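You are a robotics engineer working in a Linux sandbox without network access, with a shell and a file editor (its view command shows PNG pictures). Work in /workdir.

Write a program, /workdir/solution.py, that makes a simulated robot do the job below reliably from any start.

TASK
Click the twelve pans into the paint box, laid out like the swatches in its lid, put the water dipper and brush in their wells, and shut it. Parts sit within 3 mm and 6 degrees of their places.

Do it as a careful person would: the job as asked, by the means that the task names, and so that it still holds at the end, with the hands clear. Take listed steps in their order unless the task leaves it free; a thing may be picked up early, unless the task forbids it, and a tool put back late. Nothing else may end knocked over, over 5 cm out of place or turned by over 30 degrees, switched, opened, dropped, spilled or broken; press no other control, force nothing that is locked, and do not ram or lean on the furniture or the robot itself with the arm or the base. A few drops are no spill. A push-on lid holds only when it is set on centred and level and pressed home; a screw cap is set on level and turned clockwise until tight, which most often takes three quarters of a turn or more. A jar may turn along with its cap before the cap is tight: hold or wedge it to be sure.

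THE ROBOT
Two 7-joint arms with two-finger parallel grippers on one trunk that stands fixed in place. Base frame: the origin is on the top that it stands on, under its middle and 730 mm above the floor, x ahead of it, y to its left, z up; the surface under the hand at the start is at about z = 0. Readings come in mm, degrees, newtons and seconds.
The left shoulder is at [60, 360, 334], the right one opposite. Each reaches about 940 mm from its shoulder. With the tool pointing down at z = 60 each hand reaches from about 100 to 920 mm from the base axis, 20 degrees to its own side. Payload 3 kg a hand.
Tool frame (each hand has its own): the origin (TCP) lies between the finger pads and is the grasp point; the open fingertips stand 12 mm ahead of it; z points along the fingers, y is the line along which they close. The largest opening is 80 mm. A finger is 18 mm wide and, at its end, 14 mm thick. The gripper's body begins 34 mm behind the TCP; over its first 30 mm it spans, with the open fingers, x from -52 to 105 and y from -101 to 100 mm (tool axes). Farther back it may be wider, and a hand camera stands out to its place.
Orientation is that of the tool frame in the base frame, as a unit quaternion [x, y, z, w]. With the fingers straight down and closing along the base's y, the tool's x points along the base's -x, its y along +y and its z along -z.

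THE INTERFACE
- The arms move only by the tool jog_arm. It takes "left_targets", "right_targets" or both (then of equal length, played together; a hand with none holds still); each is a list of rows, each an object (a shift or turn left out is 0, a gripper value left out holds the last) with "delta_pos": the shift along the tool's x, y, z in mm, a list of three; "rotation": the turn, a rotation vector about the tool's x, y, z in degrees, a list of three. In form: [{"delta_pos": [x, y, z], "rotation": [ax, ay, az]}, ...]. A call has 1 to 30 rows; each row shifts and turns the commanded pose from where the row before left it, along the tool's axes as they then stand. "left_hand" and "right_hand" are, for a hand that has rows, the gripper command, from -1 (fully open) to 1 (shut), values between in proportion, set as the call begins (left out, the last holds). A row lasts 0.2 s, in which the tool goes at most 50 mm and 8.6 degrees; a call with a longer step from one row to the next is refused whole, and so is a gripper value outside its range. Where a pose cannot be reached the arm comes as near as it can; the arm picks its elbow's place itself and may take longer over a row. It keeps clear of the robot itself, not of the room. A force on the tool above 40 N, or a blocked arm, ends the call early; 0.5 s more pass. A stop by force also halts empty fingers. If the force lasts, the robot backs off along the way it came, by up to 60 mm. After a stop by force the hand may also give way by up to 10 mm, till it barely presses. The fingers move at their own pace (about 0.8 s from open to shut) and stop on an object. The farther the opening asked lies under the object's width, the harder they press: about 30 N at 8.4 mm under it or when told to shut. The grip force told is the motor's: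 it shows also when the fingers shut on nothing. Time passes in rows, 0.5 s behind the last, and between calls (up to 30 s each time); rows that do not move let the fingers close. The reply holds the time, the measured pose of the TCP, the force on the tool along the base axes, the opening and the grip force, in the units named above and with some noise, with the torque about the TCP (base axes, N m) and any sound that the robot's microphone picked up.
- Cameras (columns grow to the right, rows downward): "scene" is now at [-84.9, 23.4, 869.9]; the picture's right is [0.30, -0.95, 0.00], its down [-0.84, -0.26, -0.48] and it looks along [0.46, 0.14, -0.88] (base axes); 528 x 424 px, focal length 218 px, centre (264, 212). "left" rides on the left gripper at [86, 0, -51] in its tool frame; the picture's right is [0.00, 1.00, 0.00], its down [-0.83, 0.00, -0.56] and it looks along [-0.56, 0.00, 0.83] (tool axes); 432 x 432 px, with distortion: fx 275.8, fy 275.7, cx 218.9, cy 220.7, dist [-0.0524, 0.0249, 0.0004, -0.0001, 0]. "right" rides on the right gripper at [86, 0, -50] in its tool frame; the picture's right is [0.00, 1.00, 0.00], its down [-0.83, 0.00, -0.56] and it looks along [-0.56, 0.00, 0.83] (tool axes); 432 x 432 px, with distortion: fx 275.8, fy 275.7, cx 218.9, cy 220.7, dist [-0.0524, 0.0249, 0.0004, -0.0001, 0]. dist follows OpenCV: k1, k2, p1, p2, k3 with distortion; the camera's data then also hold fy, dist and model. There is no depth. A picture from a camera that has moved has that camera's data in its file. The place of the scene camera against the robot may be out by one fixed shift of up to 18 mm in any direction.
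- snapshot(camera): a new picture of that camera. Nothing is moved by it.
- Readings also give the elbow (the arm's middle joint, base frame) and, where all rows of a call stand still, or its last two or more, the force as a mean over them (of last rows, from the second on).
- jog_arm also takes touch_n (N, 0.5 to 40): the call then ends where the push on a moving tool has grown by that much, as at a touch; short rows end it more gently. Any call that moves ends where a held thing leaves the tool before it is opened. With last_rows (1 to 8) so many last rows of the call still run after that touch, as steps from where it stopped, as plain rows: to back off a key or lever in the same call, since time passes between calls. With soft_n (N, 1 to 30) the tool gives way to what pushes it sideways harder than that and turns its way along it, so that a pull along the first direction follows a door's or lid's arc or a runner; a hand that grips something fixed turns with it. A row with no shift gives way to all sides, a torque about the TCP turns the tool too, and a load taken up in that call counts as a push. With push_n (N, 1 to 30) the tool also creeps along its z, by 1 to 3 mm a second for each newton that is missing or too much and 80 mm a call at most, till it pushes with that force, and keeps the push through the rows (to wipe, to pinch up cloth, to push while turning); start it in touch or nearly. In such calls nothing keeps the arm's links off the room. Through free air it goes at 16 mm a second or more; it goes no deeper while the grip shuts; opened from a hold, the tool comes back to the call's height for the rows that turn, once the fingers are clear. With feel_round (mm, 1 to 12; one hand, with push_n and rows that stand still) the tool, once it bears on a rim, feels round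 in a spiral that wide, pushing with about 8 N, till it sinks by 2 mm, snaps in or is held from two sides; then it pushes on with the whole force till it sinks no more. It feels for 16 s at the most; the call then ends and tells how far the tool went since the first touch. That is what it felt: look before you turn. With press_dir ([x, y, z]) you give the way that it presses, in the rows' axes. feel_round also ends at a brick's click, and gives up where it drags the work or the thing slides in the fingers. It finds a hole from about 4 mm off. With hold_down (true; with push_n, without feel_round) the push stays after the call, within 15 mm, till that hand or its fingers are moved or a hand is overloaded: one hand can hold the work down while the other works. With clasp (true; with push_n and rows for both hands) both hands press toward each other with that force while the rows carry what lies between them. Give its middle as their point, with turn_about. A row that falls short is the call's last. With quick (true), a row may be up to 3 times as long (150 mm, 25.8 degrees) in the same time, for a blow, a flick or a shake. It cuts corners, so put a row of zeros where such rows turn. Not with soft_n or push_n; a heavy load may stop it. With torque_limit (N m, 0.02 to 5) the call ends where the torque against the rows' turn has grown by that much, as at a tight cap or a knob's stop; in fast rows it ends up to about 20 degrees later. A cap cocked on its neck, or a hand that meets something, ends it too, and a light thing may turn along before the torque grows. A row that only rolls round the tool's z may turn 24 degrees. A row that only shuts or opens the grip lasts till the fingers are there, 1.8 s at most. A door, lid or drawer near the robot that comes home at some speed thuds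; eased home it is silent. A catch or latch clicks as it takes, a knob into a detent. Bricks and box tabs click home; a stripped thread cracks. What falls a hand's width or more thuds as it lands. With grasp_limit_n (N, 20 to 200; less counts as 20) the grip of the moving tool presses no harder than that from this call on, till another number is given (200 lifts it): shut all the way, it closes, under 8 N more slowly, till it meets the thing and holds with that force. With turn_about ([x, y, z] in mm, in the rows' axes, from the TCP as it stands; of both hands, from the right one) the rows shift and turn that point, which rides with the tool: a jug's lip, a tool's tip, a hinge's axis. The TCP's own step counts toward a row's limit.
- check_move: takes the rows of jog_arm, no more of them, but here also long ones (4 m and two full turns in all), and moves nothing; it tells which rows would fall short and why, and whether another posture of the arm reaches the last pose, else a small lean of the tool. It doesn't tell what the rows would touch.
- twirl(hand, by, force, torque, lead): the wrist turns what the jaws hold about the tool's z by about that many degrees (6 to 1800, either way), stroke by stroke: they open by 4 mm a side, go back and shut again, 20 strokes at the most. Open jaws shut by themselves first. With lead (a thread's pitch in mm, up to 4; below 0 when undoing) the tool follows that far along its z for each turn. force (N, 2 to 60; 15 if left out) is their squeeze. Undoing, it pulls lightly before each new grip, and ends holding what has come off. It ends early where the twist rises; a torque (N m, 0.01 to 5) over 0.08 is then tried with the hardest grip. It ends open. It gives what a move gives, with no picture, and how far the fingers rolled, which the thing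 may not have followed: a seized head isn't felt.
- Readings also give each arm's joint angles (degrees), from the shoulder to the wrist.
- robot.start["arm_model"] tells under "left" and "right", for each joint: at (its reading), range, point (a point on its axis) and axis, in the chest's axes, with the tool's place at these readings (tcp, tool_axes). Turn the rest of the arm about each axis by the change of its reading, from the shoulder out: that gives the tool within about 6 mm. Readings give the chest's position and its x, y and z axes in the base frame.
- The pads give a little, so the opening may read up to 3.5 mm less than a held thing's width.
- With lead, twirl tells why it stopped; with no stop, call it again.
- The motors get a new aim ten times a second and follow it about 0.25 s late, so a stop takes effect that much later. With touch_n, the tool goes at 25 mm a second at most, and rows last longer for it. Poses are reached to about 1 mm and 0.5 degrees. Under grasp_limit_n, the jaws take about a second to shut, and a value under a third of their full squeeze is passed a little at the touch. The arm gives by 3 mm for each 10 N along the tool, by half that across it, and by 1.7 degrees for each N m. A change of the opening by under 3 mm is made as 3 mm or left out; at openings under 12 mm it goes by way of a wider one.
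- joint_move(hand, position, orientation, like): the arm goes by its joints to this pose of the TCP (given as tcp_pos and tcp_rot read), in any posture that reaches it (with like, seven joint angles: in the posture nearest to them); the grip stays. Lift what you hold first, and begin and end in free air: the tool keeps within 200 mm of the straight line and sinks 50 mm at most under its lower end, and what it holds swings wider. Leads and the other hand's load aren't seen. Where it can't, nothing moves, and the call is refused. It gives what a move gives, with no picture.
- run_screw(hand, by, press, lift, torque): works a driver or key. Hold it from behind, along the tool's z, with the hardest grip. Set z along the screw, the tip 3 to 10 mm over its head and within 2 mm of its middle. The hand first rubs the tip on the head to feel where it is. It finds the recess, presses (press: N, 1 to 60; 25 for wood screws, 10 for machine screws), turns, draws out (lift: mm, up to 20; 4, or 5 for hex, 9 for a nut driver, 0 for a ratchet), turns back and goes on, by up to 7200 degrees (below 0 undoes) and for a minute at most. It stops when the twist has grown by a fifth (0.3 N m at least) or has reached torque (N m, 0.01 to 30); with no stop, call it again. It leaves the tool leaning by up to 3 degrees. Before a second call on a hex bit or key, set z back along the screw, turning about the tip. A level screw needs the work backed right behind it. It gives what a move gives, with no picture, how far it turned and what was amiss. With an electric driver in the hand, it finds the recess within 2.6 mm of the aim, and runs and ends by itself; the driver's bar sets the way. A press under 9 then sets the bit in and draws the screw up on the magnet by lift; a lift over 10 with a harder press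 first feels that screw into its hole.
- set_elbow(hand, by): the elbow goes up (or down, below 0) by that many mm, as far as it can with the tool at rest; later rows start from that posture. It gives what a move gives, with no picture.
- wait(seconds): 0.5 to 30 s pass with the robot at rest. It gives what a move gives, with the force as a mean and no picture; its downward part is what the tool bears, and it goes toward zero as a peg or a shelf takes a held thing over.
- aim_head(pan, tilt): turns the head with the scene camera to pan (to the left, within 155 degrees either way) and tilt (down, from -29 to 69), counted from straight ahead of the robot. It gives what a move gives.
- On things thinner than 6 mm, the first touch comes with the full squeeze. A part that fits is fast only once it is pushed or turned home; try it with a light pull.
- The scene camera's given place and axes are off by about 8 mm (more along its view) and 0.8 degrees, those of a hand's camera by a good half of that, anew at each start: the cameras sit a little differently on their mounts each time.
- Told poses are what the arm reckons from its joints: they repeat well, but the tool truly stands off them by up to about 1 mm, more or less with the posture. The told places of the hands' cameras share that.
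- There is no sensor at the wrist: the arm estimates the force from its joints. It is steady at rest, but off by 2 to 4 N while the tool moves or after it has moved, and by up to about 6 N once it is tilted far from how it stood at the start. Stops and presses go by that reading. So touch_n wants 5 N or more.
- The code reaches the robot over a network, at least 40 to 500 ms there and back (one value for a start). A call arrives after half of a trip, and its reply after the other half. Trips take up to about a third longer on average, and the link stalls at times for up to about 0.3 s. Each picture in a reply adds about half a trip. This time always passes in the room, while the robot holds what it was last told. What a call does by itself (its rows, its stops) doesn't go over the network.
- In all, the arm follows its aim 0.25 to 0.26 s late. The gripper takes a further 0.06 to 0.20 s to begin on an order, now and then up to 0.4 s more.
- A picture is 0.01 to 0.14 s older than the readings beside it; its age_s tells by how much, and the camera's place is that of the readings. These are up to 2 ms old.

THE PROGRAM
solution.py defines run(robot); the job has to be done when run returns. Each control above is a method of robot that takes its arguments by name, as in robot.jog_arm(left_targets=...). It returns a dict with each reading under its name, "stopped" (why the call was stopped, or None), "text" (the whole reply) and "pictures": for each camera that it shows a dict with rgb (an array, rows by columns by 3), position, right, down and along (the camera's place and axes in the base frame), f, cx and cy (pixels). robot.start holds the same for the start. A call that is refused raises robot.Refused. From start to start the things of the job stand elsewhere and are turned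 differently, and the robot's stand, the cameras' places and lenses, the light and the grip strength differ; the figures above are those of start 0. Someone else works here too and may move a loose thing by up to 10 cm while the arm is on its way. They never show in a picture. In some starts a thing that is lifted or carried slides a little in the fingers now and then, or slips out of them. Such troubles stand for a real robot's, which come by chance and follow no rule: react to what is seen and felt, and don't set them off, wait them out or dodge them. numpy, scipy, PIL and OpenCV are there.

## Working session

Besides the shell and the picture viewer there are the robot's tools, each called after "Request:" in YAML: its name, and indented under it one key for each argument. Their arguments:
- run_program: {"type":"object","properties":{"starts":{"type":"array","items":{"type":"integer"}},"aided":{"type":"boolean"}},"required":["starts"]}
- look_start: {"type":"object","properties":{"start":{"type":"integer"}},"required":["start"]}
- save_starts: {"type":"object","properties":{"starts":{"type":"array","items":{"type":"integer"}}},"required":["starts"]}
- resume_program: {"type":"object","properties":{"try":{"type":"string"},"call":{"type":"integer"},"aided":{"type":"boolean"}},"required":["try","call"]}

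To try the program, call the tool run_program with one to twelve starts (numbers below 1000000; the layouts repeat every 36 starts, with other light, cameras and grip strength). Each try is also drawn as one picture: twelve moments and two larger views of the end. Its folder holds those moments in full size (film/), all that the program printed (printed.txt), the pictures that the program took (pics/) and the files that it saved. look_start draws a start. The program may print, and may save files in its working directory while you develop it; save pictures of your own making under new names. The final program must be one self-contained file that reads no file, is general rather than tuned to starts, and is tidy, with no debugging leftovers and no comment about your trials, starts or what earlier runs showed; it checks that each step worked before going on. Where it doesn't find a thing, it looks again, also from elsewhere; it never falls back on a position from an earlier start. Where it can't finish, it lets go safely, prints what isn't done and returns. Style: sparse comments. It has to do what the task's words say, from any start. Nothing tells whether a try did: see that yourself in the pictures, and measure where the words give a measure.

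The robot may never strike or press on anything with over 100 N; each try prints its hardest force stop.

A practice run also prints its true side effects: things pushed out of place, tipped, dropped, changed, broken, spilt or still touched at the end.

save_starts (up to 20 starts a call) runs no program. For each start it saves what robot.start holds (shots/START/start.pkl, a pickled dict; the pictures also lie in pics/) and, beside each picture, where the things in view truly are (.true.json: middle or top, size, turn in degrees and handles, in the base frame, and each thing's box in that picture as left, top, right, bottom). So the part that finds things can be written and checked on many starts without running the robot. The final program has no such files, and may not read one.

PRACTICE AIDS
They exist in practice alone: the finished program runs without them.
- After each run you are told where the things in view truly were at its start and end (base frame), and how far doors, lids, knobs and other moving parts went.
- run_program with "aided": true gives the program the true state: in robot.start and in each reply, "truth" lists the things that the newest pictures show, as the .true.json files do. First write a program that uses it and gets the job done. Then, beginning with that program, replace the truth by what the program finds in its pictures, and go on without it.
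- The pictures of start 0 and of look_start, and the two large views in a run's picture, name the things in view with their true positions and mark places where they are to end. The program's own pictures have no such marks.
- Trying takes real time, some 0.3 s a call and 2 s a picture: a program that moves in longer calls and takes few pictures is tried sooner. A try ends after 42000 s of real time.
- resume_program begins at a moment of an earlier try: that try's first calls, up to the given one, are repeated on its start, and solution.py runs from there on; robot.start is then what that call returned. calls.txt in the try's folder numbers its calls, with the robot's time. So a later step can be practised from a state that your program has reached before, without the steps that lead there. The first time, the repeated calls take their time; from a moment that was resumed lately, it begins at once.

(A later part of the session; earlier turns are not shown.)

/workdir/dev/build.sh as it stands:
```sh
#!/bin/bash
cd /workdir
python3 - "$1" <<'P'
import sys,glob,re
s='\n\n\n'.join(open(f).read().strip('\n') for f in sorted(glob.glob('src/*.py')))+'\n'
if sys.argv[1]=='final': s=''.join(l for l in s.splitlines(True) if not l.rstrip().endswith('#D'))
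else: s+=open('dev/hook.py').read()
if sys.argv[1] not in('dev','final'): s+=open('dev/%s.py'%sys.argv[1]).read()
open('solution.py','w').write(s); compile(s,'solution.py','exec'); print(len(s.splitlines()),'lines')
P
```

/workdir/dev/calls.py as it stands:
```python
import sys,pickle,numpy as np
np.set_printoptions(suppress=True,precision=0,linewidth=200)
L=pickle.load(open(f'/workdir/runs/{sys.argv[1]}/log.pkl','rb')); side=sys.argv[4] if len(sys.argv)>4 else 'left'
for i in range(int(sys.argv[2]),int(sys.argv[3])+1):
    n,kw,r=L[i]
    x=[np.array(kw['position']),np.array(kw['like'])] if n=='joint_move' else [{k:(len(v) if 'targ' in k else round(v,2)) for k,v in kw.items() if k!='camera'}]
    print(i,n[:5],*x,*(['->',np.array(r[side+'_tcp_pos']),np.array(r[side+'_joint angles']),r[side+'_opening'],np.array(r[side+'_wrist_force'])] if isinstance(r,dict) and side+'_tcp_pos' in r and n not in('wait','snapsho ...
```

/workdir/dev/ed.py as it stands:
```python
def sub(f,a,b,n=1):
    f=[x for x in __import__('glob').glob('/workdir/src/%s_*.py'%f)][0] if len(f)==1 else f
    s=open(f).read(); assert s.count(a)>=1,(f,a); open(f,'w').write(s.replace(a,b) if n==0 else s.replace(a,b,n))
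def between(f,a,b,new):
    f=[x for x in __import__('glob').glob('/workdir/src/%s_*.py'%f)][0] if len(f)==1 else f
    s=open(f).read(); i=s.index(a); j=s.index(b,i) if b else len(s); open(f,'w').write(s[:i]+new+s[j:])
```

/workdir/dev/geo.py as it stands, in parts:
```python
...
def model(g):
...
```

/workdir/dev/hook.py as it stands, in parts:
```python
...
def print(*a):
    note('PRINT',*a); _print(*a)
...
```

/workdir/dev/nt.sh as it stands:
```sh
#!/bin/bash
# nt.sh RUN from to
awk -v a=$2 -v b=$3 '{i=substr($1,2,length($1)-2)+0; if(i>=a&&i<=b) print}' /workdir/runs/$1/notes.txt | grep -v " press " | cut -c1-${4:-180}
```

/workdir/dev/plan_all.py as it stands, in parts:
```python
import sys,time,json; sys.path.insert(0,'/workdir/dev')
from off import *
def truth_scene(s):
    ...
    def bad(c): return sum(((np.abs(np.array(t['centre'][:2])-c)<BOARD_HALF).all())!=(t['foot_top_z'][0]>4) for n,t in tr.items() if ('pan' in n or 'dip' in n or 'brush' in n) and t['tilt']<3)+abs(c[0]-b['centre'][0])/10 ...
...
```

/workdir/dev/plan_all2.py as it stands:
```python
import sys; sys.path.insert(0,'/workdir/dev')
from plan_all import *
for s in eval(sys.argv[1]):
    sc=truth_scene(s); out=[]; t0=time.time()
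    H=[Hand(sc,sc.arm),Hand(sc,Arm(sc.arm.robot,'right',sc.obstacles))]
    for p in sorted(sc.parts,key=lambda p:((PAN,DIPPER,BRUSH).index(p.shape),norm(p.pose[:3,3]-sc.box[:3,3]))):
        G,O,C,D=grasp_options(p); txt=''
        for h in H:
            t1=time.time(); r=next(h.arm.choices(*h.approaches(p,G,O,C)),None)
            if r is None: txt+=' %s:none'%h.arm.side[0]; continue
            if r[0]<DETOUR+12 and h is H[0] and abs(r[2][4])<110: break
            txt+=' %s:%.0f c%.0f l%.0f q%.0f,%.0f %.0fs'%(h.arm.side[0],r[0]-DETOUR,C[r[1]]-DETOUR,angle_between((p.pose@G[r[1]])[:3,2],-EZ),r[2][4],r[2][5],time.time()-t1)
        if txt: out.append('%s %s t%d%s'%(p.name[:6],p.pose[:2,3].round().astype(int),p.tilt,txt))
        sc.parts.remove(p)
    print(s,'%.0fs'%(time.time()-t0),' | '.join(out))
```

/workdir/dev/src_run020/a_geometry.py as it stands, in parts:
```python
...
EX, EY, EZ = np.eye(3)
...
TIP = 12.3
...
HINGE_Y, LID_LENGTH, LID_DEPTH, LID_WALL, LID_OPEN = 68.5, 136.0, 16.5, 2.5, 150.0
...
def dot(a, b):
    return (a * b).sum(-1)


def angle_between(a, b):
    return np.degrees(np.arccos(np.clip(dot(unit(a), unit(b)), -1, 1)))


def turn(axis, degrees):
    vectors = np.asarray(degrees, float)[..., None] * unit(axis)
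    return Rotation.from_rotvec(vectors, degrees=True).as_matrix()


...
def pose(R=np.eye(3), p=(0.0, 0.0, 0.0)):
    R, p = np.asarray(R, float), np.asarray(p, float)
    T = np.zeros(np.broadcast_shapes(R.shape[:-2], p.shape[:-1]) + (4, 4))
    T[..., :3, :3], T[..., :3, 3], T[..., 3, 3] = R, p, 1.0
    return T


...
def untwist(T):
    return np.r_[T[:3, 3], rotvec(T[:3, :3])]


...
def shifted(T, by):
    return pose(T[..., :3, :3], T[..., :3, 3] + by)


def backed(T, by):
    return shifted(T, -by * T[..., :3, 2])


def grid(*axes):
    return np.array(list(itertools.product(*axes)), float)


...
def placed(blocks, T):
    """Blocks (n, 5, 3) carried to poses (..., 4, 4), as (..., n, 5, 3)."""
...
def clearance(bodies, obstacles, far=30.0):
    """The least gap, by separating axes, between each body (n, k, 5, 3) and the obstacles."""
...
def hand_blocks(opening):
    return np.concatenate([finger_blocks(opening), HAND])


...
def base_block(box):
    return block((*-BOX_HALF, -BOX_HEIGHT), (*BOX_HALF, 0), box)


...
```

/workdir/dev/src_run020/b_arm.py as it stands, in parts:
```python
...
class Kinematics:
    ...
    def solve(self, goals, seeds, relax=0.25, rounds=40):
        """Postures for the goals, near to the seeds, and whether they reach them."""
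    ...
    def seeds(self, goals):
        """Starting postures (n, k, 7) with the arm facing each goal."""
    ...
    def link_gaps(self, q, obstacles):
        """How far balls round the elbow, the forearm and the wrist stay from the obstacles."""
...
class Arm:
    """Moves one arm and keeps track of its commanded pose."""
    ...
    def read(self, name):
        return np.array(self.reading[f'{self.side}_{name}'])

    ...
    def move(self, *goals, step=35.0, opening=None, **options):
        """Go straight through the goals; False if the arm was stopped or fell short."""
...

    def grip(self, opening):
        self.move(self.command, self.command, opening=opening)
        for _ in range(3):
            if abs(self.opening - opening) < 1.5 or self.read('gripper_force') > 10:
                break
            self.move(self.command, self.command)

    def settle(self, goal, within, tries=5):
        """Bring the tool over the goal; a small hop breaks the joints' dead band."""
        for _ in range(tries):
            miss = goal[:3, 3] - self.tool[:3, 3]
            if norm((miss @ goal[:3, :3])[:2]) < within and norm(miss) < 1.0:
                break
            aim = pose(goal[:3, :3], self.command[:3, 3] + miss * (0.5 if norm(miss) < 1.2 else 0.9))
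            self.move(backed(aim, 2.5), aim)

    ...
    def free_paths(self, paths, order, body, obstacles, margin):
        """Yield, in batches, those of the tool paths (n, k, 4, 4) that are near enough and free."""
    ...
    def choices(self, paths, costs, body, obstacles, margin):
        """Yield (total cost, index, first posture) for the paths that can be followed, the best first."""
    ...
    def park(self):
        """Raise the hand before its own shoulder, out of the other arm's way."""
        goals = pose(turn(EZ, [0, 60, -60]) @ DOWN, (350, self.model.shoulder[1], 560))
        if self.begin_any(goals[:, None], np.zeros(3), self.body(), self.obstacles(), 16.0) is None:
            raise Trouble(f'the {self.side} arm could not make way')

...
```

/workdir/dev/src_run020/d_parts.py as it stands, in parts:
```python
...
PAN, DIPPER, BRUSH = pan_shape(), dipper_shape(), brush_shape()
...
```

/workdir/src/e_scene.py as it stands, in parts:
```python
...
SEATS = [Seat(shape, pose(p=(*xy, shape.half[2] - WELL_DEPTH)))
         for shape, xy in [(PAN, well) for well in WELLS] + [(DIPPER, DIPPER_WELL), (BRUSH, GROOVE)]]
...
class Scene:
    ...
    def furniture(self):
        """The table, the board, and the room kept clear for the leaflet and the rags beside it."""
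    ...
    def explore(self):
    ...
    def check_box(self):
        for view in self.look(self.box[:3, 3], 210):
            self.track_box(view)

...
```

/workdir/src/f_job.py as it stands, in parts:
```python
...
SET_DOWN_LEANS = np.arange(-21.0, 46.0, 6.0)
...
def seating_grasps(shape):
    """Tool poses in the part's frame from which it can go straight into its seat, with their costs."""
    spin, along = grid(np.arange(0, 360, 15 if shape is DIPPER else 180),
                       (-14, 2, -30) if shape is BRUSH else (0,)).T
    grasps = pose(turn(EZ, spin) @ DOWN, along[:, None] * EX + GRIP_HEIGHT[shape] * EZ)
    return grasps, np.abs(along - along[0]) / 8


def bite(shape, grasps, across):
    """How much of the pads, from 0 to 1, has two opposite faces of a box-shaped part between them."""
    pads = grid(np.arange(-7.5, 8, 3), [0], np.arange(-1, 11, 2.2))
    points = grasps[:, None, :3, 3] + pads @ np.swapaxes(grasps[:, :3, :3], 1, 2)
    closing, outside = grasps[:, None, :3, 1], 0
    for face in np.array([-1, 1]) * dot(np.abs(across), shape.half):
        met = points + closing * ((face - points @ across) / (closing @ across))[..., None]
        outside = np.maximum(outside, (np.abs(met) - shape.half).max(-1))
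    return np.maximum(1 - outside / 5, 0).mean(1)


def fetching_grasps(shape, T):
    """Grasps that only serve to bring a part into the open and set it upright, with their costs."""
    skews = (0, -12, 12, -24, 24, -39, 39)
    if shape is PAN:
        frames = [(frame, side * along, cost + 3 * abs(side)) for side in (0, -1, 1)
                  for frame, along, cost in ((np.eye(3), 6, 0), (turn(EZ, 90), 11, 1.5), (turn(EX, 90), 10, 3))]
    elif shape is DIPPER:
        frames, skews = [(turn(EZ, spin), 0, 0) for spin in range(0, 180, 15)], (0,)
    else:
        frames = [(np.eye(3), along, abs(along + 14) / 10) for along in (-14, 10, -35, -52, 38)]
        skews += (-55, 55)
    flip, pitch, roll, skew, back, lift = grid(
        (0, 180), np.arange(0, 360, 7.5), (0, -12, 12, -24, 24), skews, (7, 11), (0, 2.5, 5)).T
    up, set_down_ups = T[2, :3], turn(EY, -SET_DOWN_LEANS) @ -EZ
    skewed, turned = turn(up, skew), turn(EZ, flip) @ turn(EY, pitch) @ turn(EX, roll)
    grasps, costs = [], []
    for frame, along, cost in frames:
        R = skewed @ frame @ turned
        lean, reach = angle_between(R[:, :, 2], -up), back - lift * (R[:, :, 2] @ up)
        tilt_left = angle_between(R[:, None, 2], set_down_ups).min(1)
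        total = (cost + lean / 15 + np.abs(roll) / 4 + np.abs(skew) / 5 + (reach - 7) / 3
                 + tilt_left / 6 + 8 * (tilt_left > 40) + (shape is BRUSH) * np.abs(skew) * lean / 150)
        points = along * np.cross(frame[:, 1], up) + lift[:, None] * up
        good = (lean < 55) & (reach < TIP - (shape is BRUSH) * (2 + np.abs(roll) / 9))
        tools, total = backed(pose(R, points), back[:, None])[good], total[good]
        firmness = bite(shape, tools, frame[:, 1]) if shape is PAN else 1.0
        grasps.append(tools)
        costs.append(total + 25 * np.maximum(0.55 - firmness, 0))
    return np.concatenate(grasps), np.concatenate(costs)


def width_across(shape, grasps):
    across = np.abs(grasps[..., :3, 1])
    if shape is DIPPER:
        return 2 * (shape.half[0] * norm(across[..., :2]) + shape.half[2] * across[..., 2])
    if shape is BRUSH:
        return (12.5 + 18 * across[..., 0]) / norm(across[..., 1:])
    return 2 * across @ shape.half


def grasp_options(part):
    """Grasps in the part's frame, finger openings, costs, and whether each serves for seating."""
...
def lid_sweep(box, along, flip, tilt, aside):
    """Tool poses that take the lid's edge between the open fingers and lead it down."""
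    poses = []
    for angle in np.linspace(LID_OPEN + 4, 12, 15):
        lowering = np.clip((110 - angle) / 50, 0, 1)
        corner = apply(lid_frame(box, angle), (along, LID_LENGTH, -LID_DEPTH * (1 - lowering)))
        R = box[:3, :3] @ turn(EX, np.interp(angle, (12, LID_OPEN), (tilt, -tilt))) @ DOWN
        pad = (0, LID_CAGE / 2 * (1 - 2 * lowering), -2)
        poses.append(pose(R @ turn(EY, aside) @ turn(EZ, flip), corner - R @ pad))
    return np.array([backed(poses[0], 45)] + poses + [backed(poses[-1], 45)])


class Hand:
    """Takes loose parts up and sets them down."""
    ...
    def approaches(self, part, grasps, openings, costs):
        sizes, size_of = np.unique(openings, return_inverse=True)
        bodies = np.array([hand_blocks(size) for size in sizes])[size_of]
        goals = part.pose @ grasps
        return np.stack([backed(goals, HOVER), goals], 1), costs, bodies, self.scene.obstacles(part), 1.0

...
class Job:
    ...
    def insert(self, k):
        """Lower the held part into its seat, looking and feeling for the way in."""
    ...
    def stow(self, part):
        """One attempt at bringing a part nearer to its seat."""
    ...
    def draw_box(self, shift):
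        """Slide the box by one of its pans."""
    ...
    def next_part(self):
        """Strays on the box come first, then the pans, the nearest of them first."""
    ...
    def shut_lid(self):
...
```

```bash
cd /workdir && cat > dev/why.py <<'P'
import sys; sys.path.insert(0,'/workdir/dev')
from plan_all import *
sc=truth_scene(20); p=[p for p in sc.parts if p.shape is BRUSH][0]; sc.parts=[p]
print(p.pose, sc.board[:3,3])
H=[Hand(sc,sc.arm),Hand(sc,Arm(sc.arm.robot,'right',sc.obstacles))]
G,O,C,D=grasp_options(p)
for h in H:
    paths,costs,body,obs,m=h.approaches(p,G,O,C); arm=h.arm
    wrist = backed(paths, 207)[..., :3, 3] - arm.model.shoulder
    along = dot(wrist, paths[..., :3, 2])
    stretch = np.hypot(along, np.sqrt(np.maximum(dot(wrist, wrist) - along ** 2, 0)) - 88)
    lean=angle_between(paths[:,1,:3,2],-EZ)
    print(arm.side,arm.model.shoulder,len(paths),'stretch ok',(stretch<716).all(1).sum(),'min',stretch.max(1).min(),'max lean',lean.max())
    ok=np.flatnonzero((stretch<716).all(1))
    for i in ok[np.argsort(stretch[ok,1])][:12]:
        gaps=[clearance(placed(body[i][None],paths[i,1][None]),o[None])[0] for o in obs]
        q,good=arm.model.solve(np.repeat(paths[i,1][None],5,0),arm.model.seeds(paths[i,1][None])[0])
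        print(' ',stretch[i].round(),'lean %.0f'%lean[i],G[i][:3,3],np.round(gaps[:4],1),good,q[good.argmax()].round())
P
python3 dev/why.py
```

```text
[[  0.74   0.67   0.   879.  ]
 [ -0.67   0.74   0.   -12.  ]
 [  0.     0.     1.    13.5 ]
 [  0.     0.     0.     1.  ]] [550.  10.   8.]
left [ 59.86 360.02 333.9 ] 18012 stretch ok 2068 min 675.535685552676 max lean 53.454673345311924
  [639. 676.] lean 52 [-57.55   0.     9.26] [ 4.3 -3.7 30.  30. ] [ True  True  True  True  True] [  -2.   83.   36.   65.  -26.   -5. -205.]
  [639. 676.] lean 52 [-57.55   0.     9.26] [-41.  -15.1  30.   30. ] [ True  True  True  True  True] [  1.  81.  37.  67.  -1.  -6. -48.]
  [639. 676.] lean 52 [-57.55   0.     9.26] [ 4.3 -3.7 30.  30. ] [ True  True  True  True  True] [  -2.   83.   36.   65.  -26.   -5. -205.]
  [639. 676.] lean 52 [-57.55   0.     9.26] [-41.  -15.1  30.   30. ] [ True  True  True  True  True] [  1.  81.  37.  67.  -1.  -6. -48.]
  [640. 676.] lean 52 [-56.32  -3.49   9.26] [-41.  -15.1  30.   30. ] [ True  True  True  True  True] [ 48.  82. -39.  67.   7.  -5.  46.]
  [640. 676.] lean 52 [-56.32  -3.49   9.26] [-41.  -15.1  30.   30. ] [ True  True  True  True  True] [ 48.  82. -39.  67.   7.  -5.  46.]
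  [640. 676.] lean 52 [-56.32  -3.49   9.26] [ 4.3 -3.7 30.  30. ] [ True False  True  True  True] [  46.   80.  -39.   66.  -14.   -5. -116.]
  [640. 676.] lean 52 [-56.32  -3.49   9.26] [ 4.3 -3.7 30.  30. ] [ True False  True  True  True] [  46.   80.  -39.   66.  -14.   -5. -116.]
  [638. 676.] lean 52 [-57.43  -1.15   9.26] [-41.  -15.1  30.   30. ] [False  True  True False  True] [ 18.  79.  24.  53.  69.  -9. -91.]
  [638. 676.] lean 52 [-57.43  -1.15   9.26] [ 4.3 -3.7 30.  30. ] [False  True  True  True  True] [19. 78. 21. 52. 73. -8. 86.]
  [638. 676.] lean 52 [-57.43  -1.15   9.26] [-41.  -15.1  30.   30. ] [False  True  True False  True] [ 18.  79.  24.  53.  69.  -9. -91.]
  [638. 676.] lean 52 [-57.43  -1.15   9.26] [ 4.3 -3.7 30.  30. ] [False  True  True  True  True] [19. 78. 21. 52. 73. -8. 86.]
right [  60.14 -359.98  333.9 ] 18012 stretch ok 844 min 693.2181648892769 max lean 53.454673345311924
  [656. 693.] lean 52 [-55.19  -4.55   9.26] [ 4.3 -3.7 30.  30. ] [ True  True  True  True  True] [  40.   82.  -29.   57.  -12.   -6. -132.]
  [656. 693.] lean 52 [-55.19  -4.55   9.26] [ 4.3 -3.7 30.  30. ] [ True  True  True  True  True] [  40.   82.  -29.   57.  -12.   -6. -132.]
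  [656. 693.] lean 52 [-55.19  -4.55   9.26] [-41.  -15.1  30.   30. ] [ True  True  True  True  True] [ 42.  83. -28.  58.   6.  -6.  31.]
  [656. 693.] lean 52 [-55.19  -4.55   9.26] [-41.  -15.1  30.   30. ] [ True  True  True  True  True] [ 42.  83. -28.  58.   6.  -6.  31.]
  [658. 694.] lean 46 [-53.58  -4.8    7.34] [-1.7 -9.7 30.  30. ] [ True  True  True  True  True] [  21.   79.    7.   57.   -8.   -2. -170.]
  [658. 694.] lean 46 [-53.58  -4.8    7.34] [-33.3 -28.   30.   30. ] [ True  True  True  True  True] [24. 78.  6. 57.  5. -2. -1.]
  [658. 694.] lean 46 [-53.58  -4.8    7.34] [-1.1 -9.1 30.  30. ] [ True  True  True  True  True] [  21.   79.    7.   57.   -8.   -2. -170.]
  [658. 694.] lean 46 [-53.58  -4.8    7.34] [-33.3 -28.   30.   30. ] [ True  True  True  True  True] [24. 78.  6. 57.  5. -2. -1.]
  [657. 694.] lean 52 [-55.19  -4.55   6.76] [ 1.8 -6.2 30.  30. ] [ True  True  True  True  True] [  40.   83.  -29.   57.  -12.   -5. -132.]
  [657. 694.] lean 52 [-55.19  -4.55   6.76] [ 1.8 -6.2 30.  30. ] [ True  True  True  True  True] [  40.   83.  -29.   57.  -12.   -5. -132.]
  [657. 694.] lean 52 [-55.19  -4.55   6.76] [-43.5 -12.6  30.   30. ] [ True  True  True  True  True] [ 42.  83. -29.  57.   6.  -6.  31.]
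  [657. 694.] lean 52 [-55.19  -4.55   6.76] [-43.5 -12.6  30.   30. ] [ True  True  True  True  True] [ 42.  83. -29.  57.   6.  -6.  31.]
```

```bash
cd /workdir && cat >> dev/why.py <<'P'
    free=np.concatenate(list(arm.free_paths(paths,np.argsort(costs),body,obs,m)) or [np.zeros(0,int)])
    print('free',len(free))
    for i in free[np.argsort(stretch[free,1])][:14]:
        q,good=arm.model.solve(np.repeat(paths[i,1][None],5,0),arm.model.seeds(paths[i,1][None])[0])
        print('  F',stretch[i].round(),'lean %.0f c %.0f'%(lean[i],costs[i]),G[i][:3,3],good,q[good.argmax()].round(),arm.model.link_gaps(q,obs).round())
P
python3 dev/why.py | grep -v "^  \[6"
```

```text
[[  0.74   0.67   0.   879.  ]
 [ -0.67   0.74   0.   -12.  ]
 [  0.     0.     1.    13.5 ]
 [  0.     0.     0.     1.  ]] [550.  10.   8.]
left [ 59.86 360.02 333.9 ] 18012 stretch ok 2068 min 675.535685552676 max lean 53.454673345311924
free 0
right [  60.14 -359.98  333.9 ] 18012 stretch ok 844 min 693.2181648892769 max lean 53.454673345311924
free 0
```

```bash
cd /workdir && dev/nt.sh 021_start54 183 215 200; python3 dev/calls.py 021_start54 187 197; echo; dev/nt.sh 021_start59 120 150 200;  python3 dev/calls.py 021_start59 125 135; dev/nt.sh 021_start49 50 80 200
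```

```text
[185]   place pan [532.41 215.7    6.41] tilt 0 ev 376 m 0.87 1 3
[185]   place pan [558.16 190.05   6.49] tilt 0 ev 50 m 0.36 1 1
[185] STOW pan 3 0.00 [532.41 215.7    6.41] 6 t 260.10
[187] grasp left direct [  0.   0.  12. 180.  -0.   0.] cost 0.00 lean 0.00 [  1.2  22.7  13.6 137.3 -14.4  21.2 -61.6]
[190]   hover [ 0.02  0.    0.2  -0.02 -0.07 -0.02] 0.91 [532.4  215.72   6.6 ]
[193]   gripped 0.00 30.00 [-0.19 -0.08 -0.11]
[195] PRINT Trying again: the fingers missed a pan.
[200]   track box [ 0.39  0.04 -0.02  0.34  0.1   0.01] 0.96
[203]   place pan [167.8   57.4   14.46] tilt 0 ev 305 m 0.88 1 2
[203]   place pan [101.92  98.69  14.18] tilt 0 ev 294 m 0.85 1 2
[203] STOW pan 2 0.00 [167.8   57.4   14.46] 3 t 285.50
[205] grasp left FETCH [   0.     -1.81    9.26 -119.27 -119.27  -15.7 ] cost 15.30 lean 15.00 [ 60.6   5.4   8.8 163.2  46.4  19.4  36.1]
[208]   hover [-0.12 -0.06  0.04  0.02 -0.02  0.01] 0.87 [167.88  57.29  14.5 ]
[211]   gripped 18.20 19.00 [ 0.21 -0.   -0.03]
[214] set down [240.    -5.    14.52] lean 15.00 tilt 0.14
187 check {'left_targets': 2}
188 jog_a {'left_targets': 2, 'left_hand': -0.1} -> [533. 216.  59.] [  1.  23.  14. 137. -14.  21. -62.] 43.9 [ 0.  1. -2.]
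189 wait {'seconds': 0.5}
190 snaps {}
191 jog_a {'left_targets': 1} -> [532. 216.  42.] [  2.  25.  12. 137. -16.  19. -60.] 43.9 [ 1.  2. -2.]
192 jog_a {'left_targets': 5, 'touch_n': 8} -> [532. 216.  19.] [  4.  29.  10. 136. -18.  17. -59.] 43.9 [-1.  2. -2.]
193 jog_a {'left_targets': 2, 'left_hand': 1.0} -> [532. 216.  19.] [  4.  29.  10. 136. -17.  17. -59.] 0.0 [-1.  2. -1.]
194 jog_a {'left_targets': 2, 'left_hand': -0.1} -> [532. 216.  19.] [  4.  29.  10. 136. -17.  17. -59.] 43.9 [-1.  2. -2.]
195 jog_a {'left_targets': 2} -> [532. 216.  59.] [  1.  23.  14. 137. -15.  21. -61.] 43.9 [ 0.  2. -3.]
196 jog_a {'left_targets': 1} -> [532. 216.  74.] [ -0.  20.  15. 138. -13.  23. -62.] 43.9 [ 1.  4. -2.]
197 jog_a {'left_targets': 2, 'left_hand': -1.0} -> [532. 216.  74.] [ -0.  20.  15. 138. -13.  23. -62.] 79.9 [ 1.  4. -2.]

[123]   place pan [567.16 320.97   6.3 ] tilt 0 ev 348 m 0.75 1 3
[123]   place pan [484.72 333.91   6.14] tilt 0 ev 379 m 0.87 1 3
[123] STOW pan 7 0.00 [567.16 320.97   6.3 ] 4 t 164.50
[125] grasp left direct [  0.   0.  12. 180.  -0.   0.] cost 0.00 lean 0.00 [  5.4  23.4  -0.9 134.8   0.2  21.7 -37.1]
[128]   hover [-0.19  0.22  0.32  0.02  0.05  0.02] 0.87 [567.16 320.68   6.63]
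[131]   gripped 0.00 30.00 [-0.07  0.05 -0.84]
[133] PRINT Trying again: the fingers missed a pan.
[138]   track box [ 0.39 -0.32  0.28  0.06 -0.06  0.06] 0.75
[141]   place pan [573.69 316.56  10.72] tilt 9 ev 52 m 0.05 1 3
[141]   place pan [484.74 333.8    6.26] tilt 0 ev 396 m 0.91 1 3
[141]   place pan [509.82 305.99   6.47] tilt 0 ev 111 m 0.89 1 0
[141]   place dipper [525.43 381.52  16.96] tilt 90 ev 25 m 0.36 1 0
[141] STOW pan 0 0.00 [484.74 333.8    6.26] 6 t 186.80
[145] grasp left FETCH [  0.     0.     9.5  127.28 127.28  -0.  ] cost 14.83 lean 0.01 [  3.8  15.8  -0.2 150.2   0.2  14.1 -48.3]
[148]   hover [-0.08  0.    0.13  0.   -0.06  0.06] 0.86 [484.68 333.75   6.39]
125 check {'left_targets': 2}
126 jog_a {'left_targets': 2, 'left_hand': -0.1} -> [567. 321.  58.] [  5.  23.  -0. 135.   1.  22. -38.] 44.1 [0. 0. 0.]
127 wait {'seconds': 0.5}
128 snaps {}
129 jog_a {'left_targets': 1} -> [567. 321.  42.] [  5.  26.  -0. 134.   1.  20. -38.] 44.1 [-1.  1.  1.]
130 jog_a {'left_targets': 5, 'touch_n': 8} -> [567. 321.  18.] [  5.  30.  -0. 133.   1.  17. -38.] 44.1 [-0.  2.  1.]
131 jog_a {'left_targets': 2, 'left_hand': 1.0} -> [567. 321.  18.] [  5.  30.  -0. 133.   1.  17. -38.] 0.0 [-0.  2.  1.]
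132 jog_a {'left_targets': 2, 'left_hand': -0.1} -> [567. 321.  18.] [  5.  30.  -0. 133.   1.  17. -38.] 43.7 [-0.  2.  1.]
133 jog_a {'left_targets': 2} -> [567. 320.  59.] [  5.  23.  -0. 135.   1.  22. -38.] 43.7 [-0.  0. -1.]
134 jog_a {'left_targets': 1} -> [567. 320.  74.] [  4.  21.  -0. 135.   1.  24. -38.] 43.7 [0. 0. 0.]
135 jog_a {'left_targets': 2, 'left_hand': -1.0} -> [567. 320.  73.] [  4.  21.  -0. 135.   1.  24. -38.] 79.6 [1. 0. 0.]
[52]   place pan [663.4  147.64  14.34] tilt 0 ev 383 m 0.87 1 3
[52]   place pan [624.5   60.49  14.41] tilt 0 ev 410 m 0.93 1 3
[52] STOW pan 9 0.00 [624.5   60.49  14.41] 4 t 73.20
[55] grasp left direct [  0.   0.  12. 180.  -0.   0.] cost 0.00 lean 0.00 [  18.    38.1   10.4  106.1  -10.9   36.7 -136.6]
[58]   hover [-0.04 -0.1   0.18 -0.01 -0.02 -0.03] 0.94 [624.47  60.38  14.59]
[61]   gripped 29.10 30.00 [ 0.16 -0.08 -0.03]
[68]   track box [-0.89  0.53  0.56 -0.06 -0.1  -0.13] 0.07
[68]   track box [-0.89  0.53  0.56 -0.06 -0.1  -0.13] 0.07
[72] regain box 0.95 [ 2.35 77.82 -0.07  0.27  0.07  3.17]
[77]   track box [ 0.7   0.93 -0.11 -0.39 -0.13 -0.08] 0.91
[77]   held [  0.24   0.   -11.91  -0.16  -0.17 179.99] slide [-0.01  0.09 -0.11] [-0.02  0.34  0.11] [ 42.88  49.37 -14.49]
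[79]   above [ 0.13 -0.02 -0.4 ] [0.11 0.08 0.25]
[80]   touch [-0.63  0.63  1.61] [ 0.  -0.3 -0.4]
```

```bash
cd /workdir && python3 - <<'P'
import sys; sys.path.insert(0,'dev')
from ed import *
between('b',"    def grip(self, opening):","    def settle(","""    def grip(self, opening):
        for _ in range(4):
            done = self.move(self.command, self.command, opening=opening)
            if done and (abs(self.opening - opening) < 1.5 or self.read('gripper_force') > 10):
                break

""")
between('f',"def bite(shape, grasps, across):","def width_across(",'''def bite(shape, grasps, across):
    """How much of the pads, from 0 to 1, has two opposite faces of a box-shaped part between them."""
    pads = grid(np.arange(-7.5, 8, 3), [0], np.arange(-1, 11, 2.2))
    points = grasps[:, None, :3, 3] + pads @ np.swapaxes(grasps[:, :3, :3], 1, 2)
    closing, outside = grasps[:, None, :3, 1], 0
    for face in np.array([-1, 1]) * dot(np.abs(across), shape.half):
        met = points + closing * ((face - points @ across) / (closing @ across))[..., None]
        outside = np.maximum(outside, (np.abs(met) - shape.half).max(-1))
    return np.maximum(1 - outside / 5, 0).mean(1)


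def undercut(grasps, up):
    """How far both pads reach below a part's middle."""
    x, y, z, origin = (up @ grasps[:, :3]).T
    return 7.5 * np.abs(x) - 6 * np.abs(y) - TIP * z - origin


def fetching_grasps(shape, T):
    """Grasps that only serve to bring a part into the open and set it upright, with their costs."""
    skews, backs, lifts = (0, -12, 12, -24, 24, -39, 39), (7, 11), (0, 2.5, 5)
    if shape is PAN:
        frames = [(frame, side * along, cost + 3 * abs(side)) for side in (0, -1, 1)
                  for frame, along, cost in ((np.eye(3), 6, 0), (turn(EZ, 90), 11, 1.5), (turn(EX, 90), 10, 3))]
    elif shape is DIPPER:
        frames, skews = [(turn(EZ, spin), 0, 0) for spin in range(0, 180, 15)], (0,)
    else:
        frames = [(np.eye(3), along, abs(along + 14) / 10) for along in (-14, 10, -35, -52, 38)]
        skews, backs, lifts = skews + (-55, 55), (7,), np.arange(0, 8, 0.8)
    flip, pitch, roll, skew, back, lift = grid(
        (0, 180), np.arange(0, 360, 7.5), (0, -12, 12, -24, 24), skews, backs, lifts).T
    up, set_down_ups = T[2, :3], turn(EY, -SET_DOWN_LEANS) @ -EZ
    skewed, turned = turn(up, skew), turn(EZ, flip) @ turn(EY, pitch) @ turn(EX, roll)
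    grasps, costs = [], []
    for frame, along, cost in frames:
        R = skewed @ frame @ turned
        tools = backed(pose(R, along * np.cross(frame[:, 1], up) + lift[:, None] * up), back[:, None])
        lean = angle_between(R[:, :, 2], -up)
        reach = TIP + 2 - undercut(tools, up) if shape is BRUSH else back - lift * (R[:, :, 2] @ up)
        tilt_left = angle_between(R[:, None, 2], set_down_ups).min(1)
        total = (cost + lean / 15 + np.abs(roll) / 4 + np.abs(skew) / 5 + np.abs(reach - 7) / 3
                 + tilt_left / 6 + 8 * (tilt_left > 40) + (shape is BRUSH) * np.abs(skew) * lean / 150)
        good = (lean < 55) & (reach < TIP)
        firmness = bite(shape, tools[good], frame[:, 1]) if shape is PAN else 1.0
        grasps.append(tools[good])
        costs.append(total[good] + 25 * np.maximum(0.55 - firmness, 0))
    return np.concatenate(grasps), np.concatenate(costs)


''')
P
python3 dev/why.py | grep -v "^  \[6"; timeout 550 python3 dev/plan_all2.py 'range(36)'
```

```text
[[  0.74   0.67   0.   879.  ]
 [ -0.67   0.74   0.   -12.  ]
 [  0.     0.     1.    13.5 ]
 [  0.     0.     0.     1.  ]] [550.  10.   8.]
left [ 59.86 360.02 333.9 ] 75072 stretch ok 9284 min 675.057332446403 max lean 53.454673345311924
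free 212
  F [640. 675.] lean 45 c 32 [-56.52  -2.01  11.35] [ True  True  True  True  True] [  27.   73.   -8.   67.  -12.   -4. -158.] [26.  8. 47. 62.  8.]
  F [640. 675.] lean 45 c 38 [-56.52  -2.01  11.35] [ True  True  True  True  True] [  27.   73.   -8.   67.  -12.   -4. -158.] [26.  8. 47. 62.  8.]
  F [640. 675.] lean 45 c 32 [-56.84  -1.03  11.35] [ True False  True  True  True] [  15.   73.   11.   67.  -11.   -4. -185.] [21. 11. 28. 34. 12.]
  F [640. 675.] lean 45 c 26 [-56.84  -1.03  11.35] [ True False  True  True  True] [  15.   73.   11.   67.  -11.   -4. -185.] [21. 11. 28. 34. 12.]
  F [643. 677.] lean 45 c 20 [-56.95   0.    11.35] [ True  True  True  True  True] [   3.   77.   30.   66.  -17.    2. -205.] [20. 19. 25. 25. 25.]
  F [643. 677.] lean 45 c 26 [-56.95   0.    11.35] [ True  True  True  True  True] [   3.   77.   30.   66.  -17.    2. -205.] [20. 19. 25. 25. 25.]
  F [644. 678.] lean 45 c 46 [-55.85  -3.11  11.35] [ True  True  True  True  True] [  38.   74.  -25.   65.  -19.    3. -125.] [48. 25. 68. 81. 25.]
  F [644. 678.] lean 45 c 40 [-55.85  -3.11  11.35] [ True  True  True  True  True] [  38.   74.  -25.   65.  -19.    3. -125.] [48. 25. 68. 81. 25.]
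  F [648. 680.] lean 38 c 31 [-55.89  -1.73  11.95] [ True  True  True  True  True] [  25.   71.   -3.   65.  -10.    7. -164.] [51. 42. 59. 69. 37.]
  F [648. 680.] lean 38 c 37 [-55.89  -1.73  11.95] [ True  True  True  True  True] [  25.   71.   -3.   65.  -10.    7. -164.] [51. 42. 59. 69. 37.]
  F [648. 680.] lean 38 c 32 [-56.17  -0.89  11.95] [ True  True  True  True False] [  17.   72.    9.   65.   -4.    7. -189.] [49. 36. 51. 56. 34.]
  F [648. 680.] lean 38 c 26 [-56.17  -0.89  11.95] [ True  True  True  True False] [  17.   72.    9.   65.   -4.    7. -189.] [49. 36. 51. 56. 34.]
  F [648. 680.] lean 38 c 37 [-55.89  -1.73  11.15] [ True  True  True  True  True] [  25.   71.   -3.   65.  -10.    7. -164.] [50. 41. 58. 68. 36.]
  F [648. 680.] lean 38 c 31 [-55.89  -1.73  11.15] [ True  True  True  True  True] [  25.   71.   -3.   65.  -10.    7. -164.] [50. 41. 58. 68. 36.]
right [  60.14 -359.98  333.9 ] 75072 stretch ok 3976 min 692.7323917358791 max lean 53.454673345311924
free 42
  F [659. 694.] lean 45 c 54 [-54.84  -4.05  11.35] [ True  True  True  True  True] [  34.   78.  -16.   57.  -16.    4. -141.] [-31. -23. -41. -52. -20.]
  F [659. 694.] lean 45 c 48 [-54.84  -4.05  11.35] [ True  True  True  True  True] [  34.   78.  -16.   57.  -16.    4. -141.] [-31. -23. -41. -52. -20.]
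  F [668. 699.] lean 37 c 45 [-54.44  -3.49  11.95] [ True  True  True  True  True] [  30.   77.   -8.   54.  -13.   14. -151.] [ -6.  -1.  -6. -34.   4.]
  F [668. 699.] lean 37 c 51 [-54.44  -3.49  11.95] [ True  True  True  True  True] [  30.   77.   -8.   54.  -13.   14. -151.] [ -6.  -1.  -6. -34.   4.]
  F [668. 699.] lean 37 c 51 [-54.44  -3.49  11.15] [ True  True  True  True  True] [  30.   77.   -8.   54.  -13.   14. -151.] [ -7.  -2.  -7. -35.   3.]
  F [668. 699.] lean 37 c 45 [-54.44  -3.49  11.15] [ True  True  True  True  True] [  30.   77.   -8.   54.  -13.   14. -151.] [ -7.  -2.  -7. -35.   3.]
  F [665. 700.] lean 45 c 46 [-37.84  -4.05  11.35] [ True  True  True  True  True] [  31.   80.  -14.   53.  -15.    5. -144.] [-32. -30. -46. -56. -27.]
  F [665. 700.] lean 45 c 52 [-37.84  -4.05  11.35] [ True  True  True  True  True] [  31.   80.  -14.   53.  -15.    5. -144.] [-32. -30. -46. -56. -27.]
  F [669. 700.] lean 45 c 46 [-55.85  -3.11  11.35] [ True  True  True  True  True] [  38.   79.  -23.   52.  -26.   16. -113.] [-13.  -5. -17. -20.  -5.]
  F [669. 700.] lean 45 c 40 [-55.85  -3.11  11.35] [ True  True  True  True  True] [  38.   79.  -23.   52.  -26.   16. -113.] [-13.  -5. -17. -20.  -5.]
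  F [674. 705.] lean 37 c 49 [-37.44  -3.49  11.95] [ True  True  True  True  True] [  28.   79.   -7.   49.  -12.   16. -153.] [ -7.  -5. -10. -46.  -1.]
  F [674. 705.] lean 37 c 43 [-37.44  -3.49  11.95] [ True  True  True  True  True] [  28.   79.   -7.   49.  -12.   16. -153.] [ -7.  -5. -10. -46.  -1.]
  F [674. 705.] lean 37 c 43 [-37.44  -3.49  11.15] [ True  True  True  True  True] [  28.   79.   -7.   49.  -12.   16. -153.] [ -8.  -6. -11. -47.  -2.]
  F [674. 705.] lean 37 c 49 [-37.44  -3.49  11.15] [ True  True  True  True  True] [  28.   79.   -7.   49.  -12.   16. -153.] [ -8.  -6. -11. -47.  -2.]
0 8s red pa [222 334] t0 l:none r:none
1 7s purple [64 57] t25 l:33 c16 l25 q-137,18 2s r:29 c27 l40 q-12,61 2s
2 4s waterc [862 -39] t0 l:20 c14 l45 q-33,31 0s r:6 c3 l23 q24,31 0s
3 4s gray p [866 190] t90 l:22 c18 l14 q0,50 0s r:none
4 4s 
5 4s 
6 4s teal p [67 96] t29 l:15 c3 l14 q-105,10 0s r:15 c12 l32 q-19,64 0s
7 4s 
8 4s 
9 4s gray p [913 182] t23 l:18 c12 l46 q55,24 0s r:none
10 3s 
11 5s teal p [ 56 134] t90 l:37 c32 l45 q61,45 1s r:36 c30 l23 q-25,30 1s
12 4s 
13 4s 
14 4s waterc [865 -46] t0 l:none r:10 c4 l38 q72,43 0s
15 4s gray p [904 183] t31 l:21 c17 l31 q-13,21 0s r:none | waterc [835 -37] t0 l:29 c24 l45 q-33,28 0s r:5 c3 l23 q11,32 0s
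16 4s 
17 4s 
18 4s 
19 4s beige  [926 246] t90 l:44 c38 l37 q-23,9 0s r:none
20 4s 
21 4s 
22 5s 
23 3s 
24 6s orange [164 180] t24 l:24 c19 l26 q-11,36 2s r:10 c8 l6 q-41,42 0s
25 4s gray p [909 110] t0 l:13 c8 l45 q-27,11 0s r:none
26 4s 
27 6s teal p [122 110] t0 l:12 c6 l45 q83,46 1s r:-9 c-12 l0 q-40,26 0s | orange [ 71 103] t0 l:16 c13 l45 q56,47 1s r:10 c3 l7 q-60,18 0s
28 4s beige  [849 197] t90 l:19 c18 l14 q7,38 0s r:none | waterc [799 -85] t0 l:12 c8 l45 q34,47 0s r:-8 c-12 l0 q13,64 0s
29 4s 
30 4s 
31 4s 
32 2s waterc [782 -45] t0 l:16 c11 l23 q-13,49 0s r:-8 c-10 l0 q0,61 0s
33 4s 
34 5s waterc [782 -24] t0 l:23 c19 l15 q-10,53 0s r:9 c7 l22 q35,41 0s
35 3s waterc [862 -14] t0 l:38 c31 l37 q-18,16 0s r:15 c7 l38 q72,31 0s
```

```bash
cd /workdir && python3 - <<'P'
import sys; sys.path.insert(0,'dev')
from ed import *
sub('f',"np.abs(skew) / 5 + np.abs(reach - 7) / 3","np.abs(skew) / 5 + (reach - 7) / 3")
sub('f',"good = (lean < 55) & (reach < TIP)","good = (lean < 55) & (reach >= 7) & (reach < TIP)")
sub('f',"(12, LID_OPEN), (tilt, -tilt))","(12, LID_OPEN), (max(tilt, 20), -tilt))")
P
cat > dev/lidmap.py <<'P'
import sys; sys.path.insert(0,'/workdir/dev')
from plan_all import *
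seen={}
for s in range(36):
    sc=truth_scene(s); seen.setdefault((tuple(untwist(sc.box).round()[[0,1]]),int(round(np.degrees(np.arctan2(sc.box[1,0],sc.box[0,0]))))%360,tuple(sc.board[:2,3])),[]).append(s)
for k,v in seen.items(): print(np.array(k[0]),k[1],np.array(k[2]),v)
def best(sc,box):
    ways=grid((-45, 45, -75, 75), (0, 180), (30, 20,10,0), (0, -15, 15, -30, 30))
    paths=box@LOCAL
    r=next(sc.arm.choices(paths,np.abs(ways) @ (0.1, 0, -3, 0.1),hand_blocks(46),np.array(sc.furniture()+[base_block(box)]),2.0),None)
    return None if r is None else ways[r[1]]
LOCAL=np.array([lid_sweep(np.eye(4),*w) for w in grid((-45, 45, -75, 75), (0, 180), (30, 20,10,0), (0, -15, 15, -30, 30))])
sc=truth_scene(13)
for yaw in (-20,0,20):
    print(yaw,[(dy,(lambda w: w if w is None else int(w[2]))(best(sc,shifted(sc.box@pose(turn(EZ,yaw)),(0,dy,0))))) for dy in range(0,-101,-10)])
P
python3 dev/lidmap.py
```

```text
[441. 216.] 39 [450.  10.] [0]
[450. 100.] 180 [450.  10.] [1, 4, 5, 6, 8, 11, 16, 18, 21, 22, 27, 29, 34]
[574. 199.] 354 [550.  10.] [2]
[550. 100.] 180 [550.  10.] [3, 9, 10, 12, 17, 20, 25, 28, 31]
[550. 150.] 180 [550.  10.] [7]
[500. 100.] 180 [500.  10.] [13]
[566. 133.] 9 [550.  10.] [14]
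[560. 208.] 36 [550.  10.] [15]
[550. 150.] 180 [550.  60.] [19, 23, 26, 35]
[552. 226.] 178 [550.  60.] [24]
[529. 149.] 192 [550.  60.] [30]
[556.  66.] 148 [550.  10.] [32]
[439. 187.] 193 [450.  10.] [33]
-20 [(0, 30), (-10, 30), (-20, 30), (-30, 30), (-40, 30), (-50, 20), (-60, 20), (-70, 10), (-80, 0), (-90, None), (-100, None)]
0 [(0, 30), (-10, 20), (-20, 10), (-30, 0), (-40, None), (-50, None), (-60, None), (-70, None), (-80, None), (-90, None), (-100, None)]
20 [(0, 30), (-10, 30), (-20, 30), (-30, 30), (-40, 20), (-50, 10), (-60, 10), (-70, 0), (-80, 0), (-90, None), (-100, None)]
```

```bash
cd /workdir && cat dev/dragtest.py; cat > dev/lidtest.py <<'P'


def _work(self):
    self.helper.arm.park()
    self.scene.explore()
    self.stow(self.next_part())
    self.scene.check_box()
    self.scene.parts=[]
    for _ in range(2):
        self.draw_box(np.array([0,40.0,0]))
    self.scene.check_box()
    self.shut_lid()
Job.work=_work
P
dev/build.sh lidtest
```

```text
def _fill(self):
    sc=self.scene; rng=np.random.default_rng(1); orig=sc.out_of_the_way
    todo=sorted([p for p in sc.parts if p.shape is PAN],key=lambda p:-orig(p.pose[:3,3]))[:4]+[p for p in sc.parts if p.shape is not PAN]
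    for p in todo:
        self.examine(p); c=p.pose[:3,3].copy()
        if p.shape is BRUSH: d=p.pose[:3,1]; sc.out_of_the_way=lambda x:-dot(x,d)
        elif orig(c)<15: d=unit(np.r_[rng.normal(size=2),0]); sc.out_of_the_way=lambda x:-dot(x,d)
        ok=self.hand.drag(p); sc.out_of_the_way=orig
        sc.review(sc.look(c,200),p)
        near=min((q for q in sc.parts if q.shape is p.shape),key=lambda q:norm(q.pose[:3,3]-c))
        note('RESULT',ok,p.shape.name,c,near.pose[:3,3]-c,angle_between(near.pose[:3,2],EZ))
    raise Trouble('test over')
Job.fill=_fill
1972 lines
```

Request:
run_program:
  starts: [49]
  aided: true

```text
start 49: the program ran to its end; ended at 207 s after 158 calls; force stops 0; side effects: none; picture: runs/022_start49/film.png
truly, at the start (base frame, mm): paint box middle [500.0, 100.0, 15.0], turned -180.0 degrees; water dipper middle [226.0, -71.0, 17.0], turned -15.0 degrees; watercolor brush middle [761.0, -70.0, 14.0], turned 28.0 degrees; yellow paint pan middle [380.0, 252.0, 7.0], turned 118.0 degrees; orange paint pan middle [189.0, 122.0, 15.0], turned 44.0 degrees; red paint pan middle [241.0, 211.0, 7.0], turned 145.0 degrees; pink paint pan middle [663.0, 147.0, 15.0], turned 114.0 degrees; purple paint pan middle [205.0, 50.0, 15.0], turned -39.0 degrees; blue paint pan middle [659.0, 286.0, 7.0], turned 116.0 degrees; teal paint pan middle [128.0, 123.0, 15.0], turned 18.0 degrees; green paint pan middle [603.0, 216.0, 7.0], turned 43.0 degrees; beige paint pan middle [809.0, 152.0, 15.0], turned -28.0 degrees; brown paint pan middle [624.0, 60.0, 15.0], turned -172.0 degrees; gray paint pan middle [859.0, 168.0, 15.0], turned -23.0 degrees; black paint pan middle [362.0, 160.0, 15.0], turned -170.0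 degrees; paint box lid middle [500.0, -35.0, 46.0], turned to 150.0 degrees (shut 0.0, open 150.0)
truly, at the end (base frame, mm): paint box middle [501.0, 182.0, 13.0], turned 180.0 degrees; water dipper middle [226.0, -71.0, 17.0], turned -15.0 degrees; watercolor brush middle [761.0, -70.0, 14.0], turned 28.0 degrees; yellow paint pan middle [380.0, 252.0, 7.0], turned 118.0 degrees; orange paint pan middle [189.0, 122.0, 15.0], turned 44.0 degrees; red paint pan middle [241.0, 211.0, 7.0], turned 145.0 degrees; pink paint pan middle [663.0, 147.0, 15.0], turned 114.0 degrees; purple paint pan middle [205.0, 50.0, 15.0], turned -39.0 degrees; blue paint pan middle [659.0, 286.0, 7.0], turned 116.0 degrees; teal paint pan middle [128.0, 123.0, 15.0], turned 18.0 degrees; green paint pan middle [616.0, 235.0, 7.0], turned 23.0 degrees; beige paint pan middle [809.0, 152.0, 15.0], turned -28.0 degrees; brown paint pan middle [509.0, 189.0, 21.0], turned 180.0 degrees; gray paint pan middle [859.0, 168.0, 15.0], turned -23.0 degrees; black paint pan middle [362.0, 160.0, 15.0], turned -170.0 degrees; paint box lid middle [501.0, 185.0, 33.0], turned to -0.0 degrees (shut 0.0, open 150.0)
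truly, parts that move: paint box lid turns from 0 (shut) to 150 (open) degrees: 150 at the start, -0 to 150 on the way, -0 at the end
Not done: 11 pan not in place, 1 dipper not in place, 1 brush not in place.
cpu 14 s, wall 266 s, 159 calls, 25 pictures
```

```bash
cd /workdir && dev/nt.sh 022_start49 50 160 170 | grep -v "place\|hover"; cat > dev/seatmap.py <<'P'
import sys; sys.path.insert(0,'/workdir/dev')
from plan_all import *
rng=np.random.default_rng(0)
for s in (0,1,2,3,14,15,19,24,30,32,33):
    sc=truth_scene(s); bad=[]
    for _ in range(25):
        sh=turn(EZ,rng.uniform(0,360))@EX*rng.uniform(50,100); yaw=rng.uniform(-25,25)
        box=pose(turn(EZ,yaw)@sc.box[:3,:3],sc.box[:3,3]+sh); no=[]
        for k in (0,5,6,11,12,13):
            seat=SEATS[k]; G,C=seating_grasps(seat.shape); goals=box@seat.pose@G
            paths=np.stack([shifted(goals,20*EZ),goals],1)
            r=list(sc.arm.choices(paths,C,hand_blocks(30),np.array(sc.furniture()),1.0))
            if len(r)<(1 if k<13 else len(G)): no.append((k,len(r)))
        if no: bad.append((sh[:2].round().astype(int).tolist(),round(yaw),no))
    print(s,len(bad),bad)
P
python3 dev/seatmap.py
```

```text
[52] STOW pan 9 0.00 [624.31  60.54  15.25] 4 t 70.80
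[55] grasp left direct [  0.   0.  12.   0. 180.   0.] cost 0.00 lean 0.00 [  17.3   38.    11.   106.3  -11.1   36.7 -136.6]
[61]   gripped 29.10 30.00 [ 0.48 -0.18 -0.2 ]
[68]   track box [ 0.04  0.46 -0.32 -0.15 -0.07 -0.05] 0.80
[68]   held [  0.39   0.   -11.4   -0.23   0.15  -0.1 ] slide [0.01 0.09 0.05] [-0.    0.04  0.04] [42.24 41.34 -5.08]
[71]   above [ 0.13 -0.07 -0.01] [-0.15 -0.02 -0.29]
[72]   touch [-0.06 -0.05  0.99] [0.  0.1 1.2]
[78]   top 1.04 
[81]    call jog_arm ['heard: snap']
[86]   track box [ 0.2  -0.41 -0.02 -0.01  0.01 -0.02] 0.93
[86]   seated 9 [ 0.04 -0.05 -0.03 -0.1   0.04  0.03] [81.36  0.72]
[89]   track box [-0.18 -0.05  0.23  0.2  -0.03  0.05] 0.88
[93]   track box [ 0.26  0.11 -0.13 -0.07  0.06 -0.05] 0.95
[93] DRAW BOX [ 0. 40.  0.] 9
[98]    call jog_arm ['heard: pop']
[104]   top -1.40 heard: pop
[107]    call jog_arm ['heard: snap']
[112]   track box [-0.12 -0.44 -2.33  0.71  0.2  -0.2 ] 0.95
[112]   seated 9 [-0.07 -0.06  0.07  0.16  0.77 -0.26] [69.23  0.68]
[116]   track box [ 0.14 -0.28 -0.07  0.05 -0.01 -0.01] 0.95
[116] DRAW BOX [ 0. 40.  0.] 9
[123]    call jog_arm ['heard: pop']
[128]   top 0.80 heard: pop
[136]    call jog_arm ['heard: snap']
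[141]   track box [-0.03 -0.46 -0.17  0.85  0.09  0.18] 0.95
[141]   seated 9 [-0.1  -0.04  0.1   0.09  0.66 -0.26] [74.95  0.75]
[144]   track box [-0.29 -0.13  0.05  0.18 -0.05  0.06] 0.89
[149] lid [-45. 180.  30.   0.] [ 48.2  37.7  -5.8  94.9 -18.4  68.7  52.9]
[151]    call jog_arm ['heard: click']
[155]   top -3.81 heard: click
[158] PRINT cpu 14 s, wall 266 s, 159 calls, 25 pictures
0 4 [([-94, 8], 22, [(5, 0)]), ([-49, 61], -9, [(0, 0)]), ([-49, 34], -20, [(0, 0)]), ([-91, 36], 0, [(0, 0)])]
1 0 []
2 0 []
3 0 []
14 0 []
15 0 []
19 0 []
24 0 []
30 0 []
32 0 []
33 2 [([-93, 37], 18, [(13, 5)]), ([-77, 52], -3, [(12, 0)])]
```

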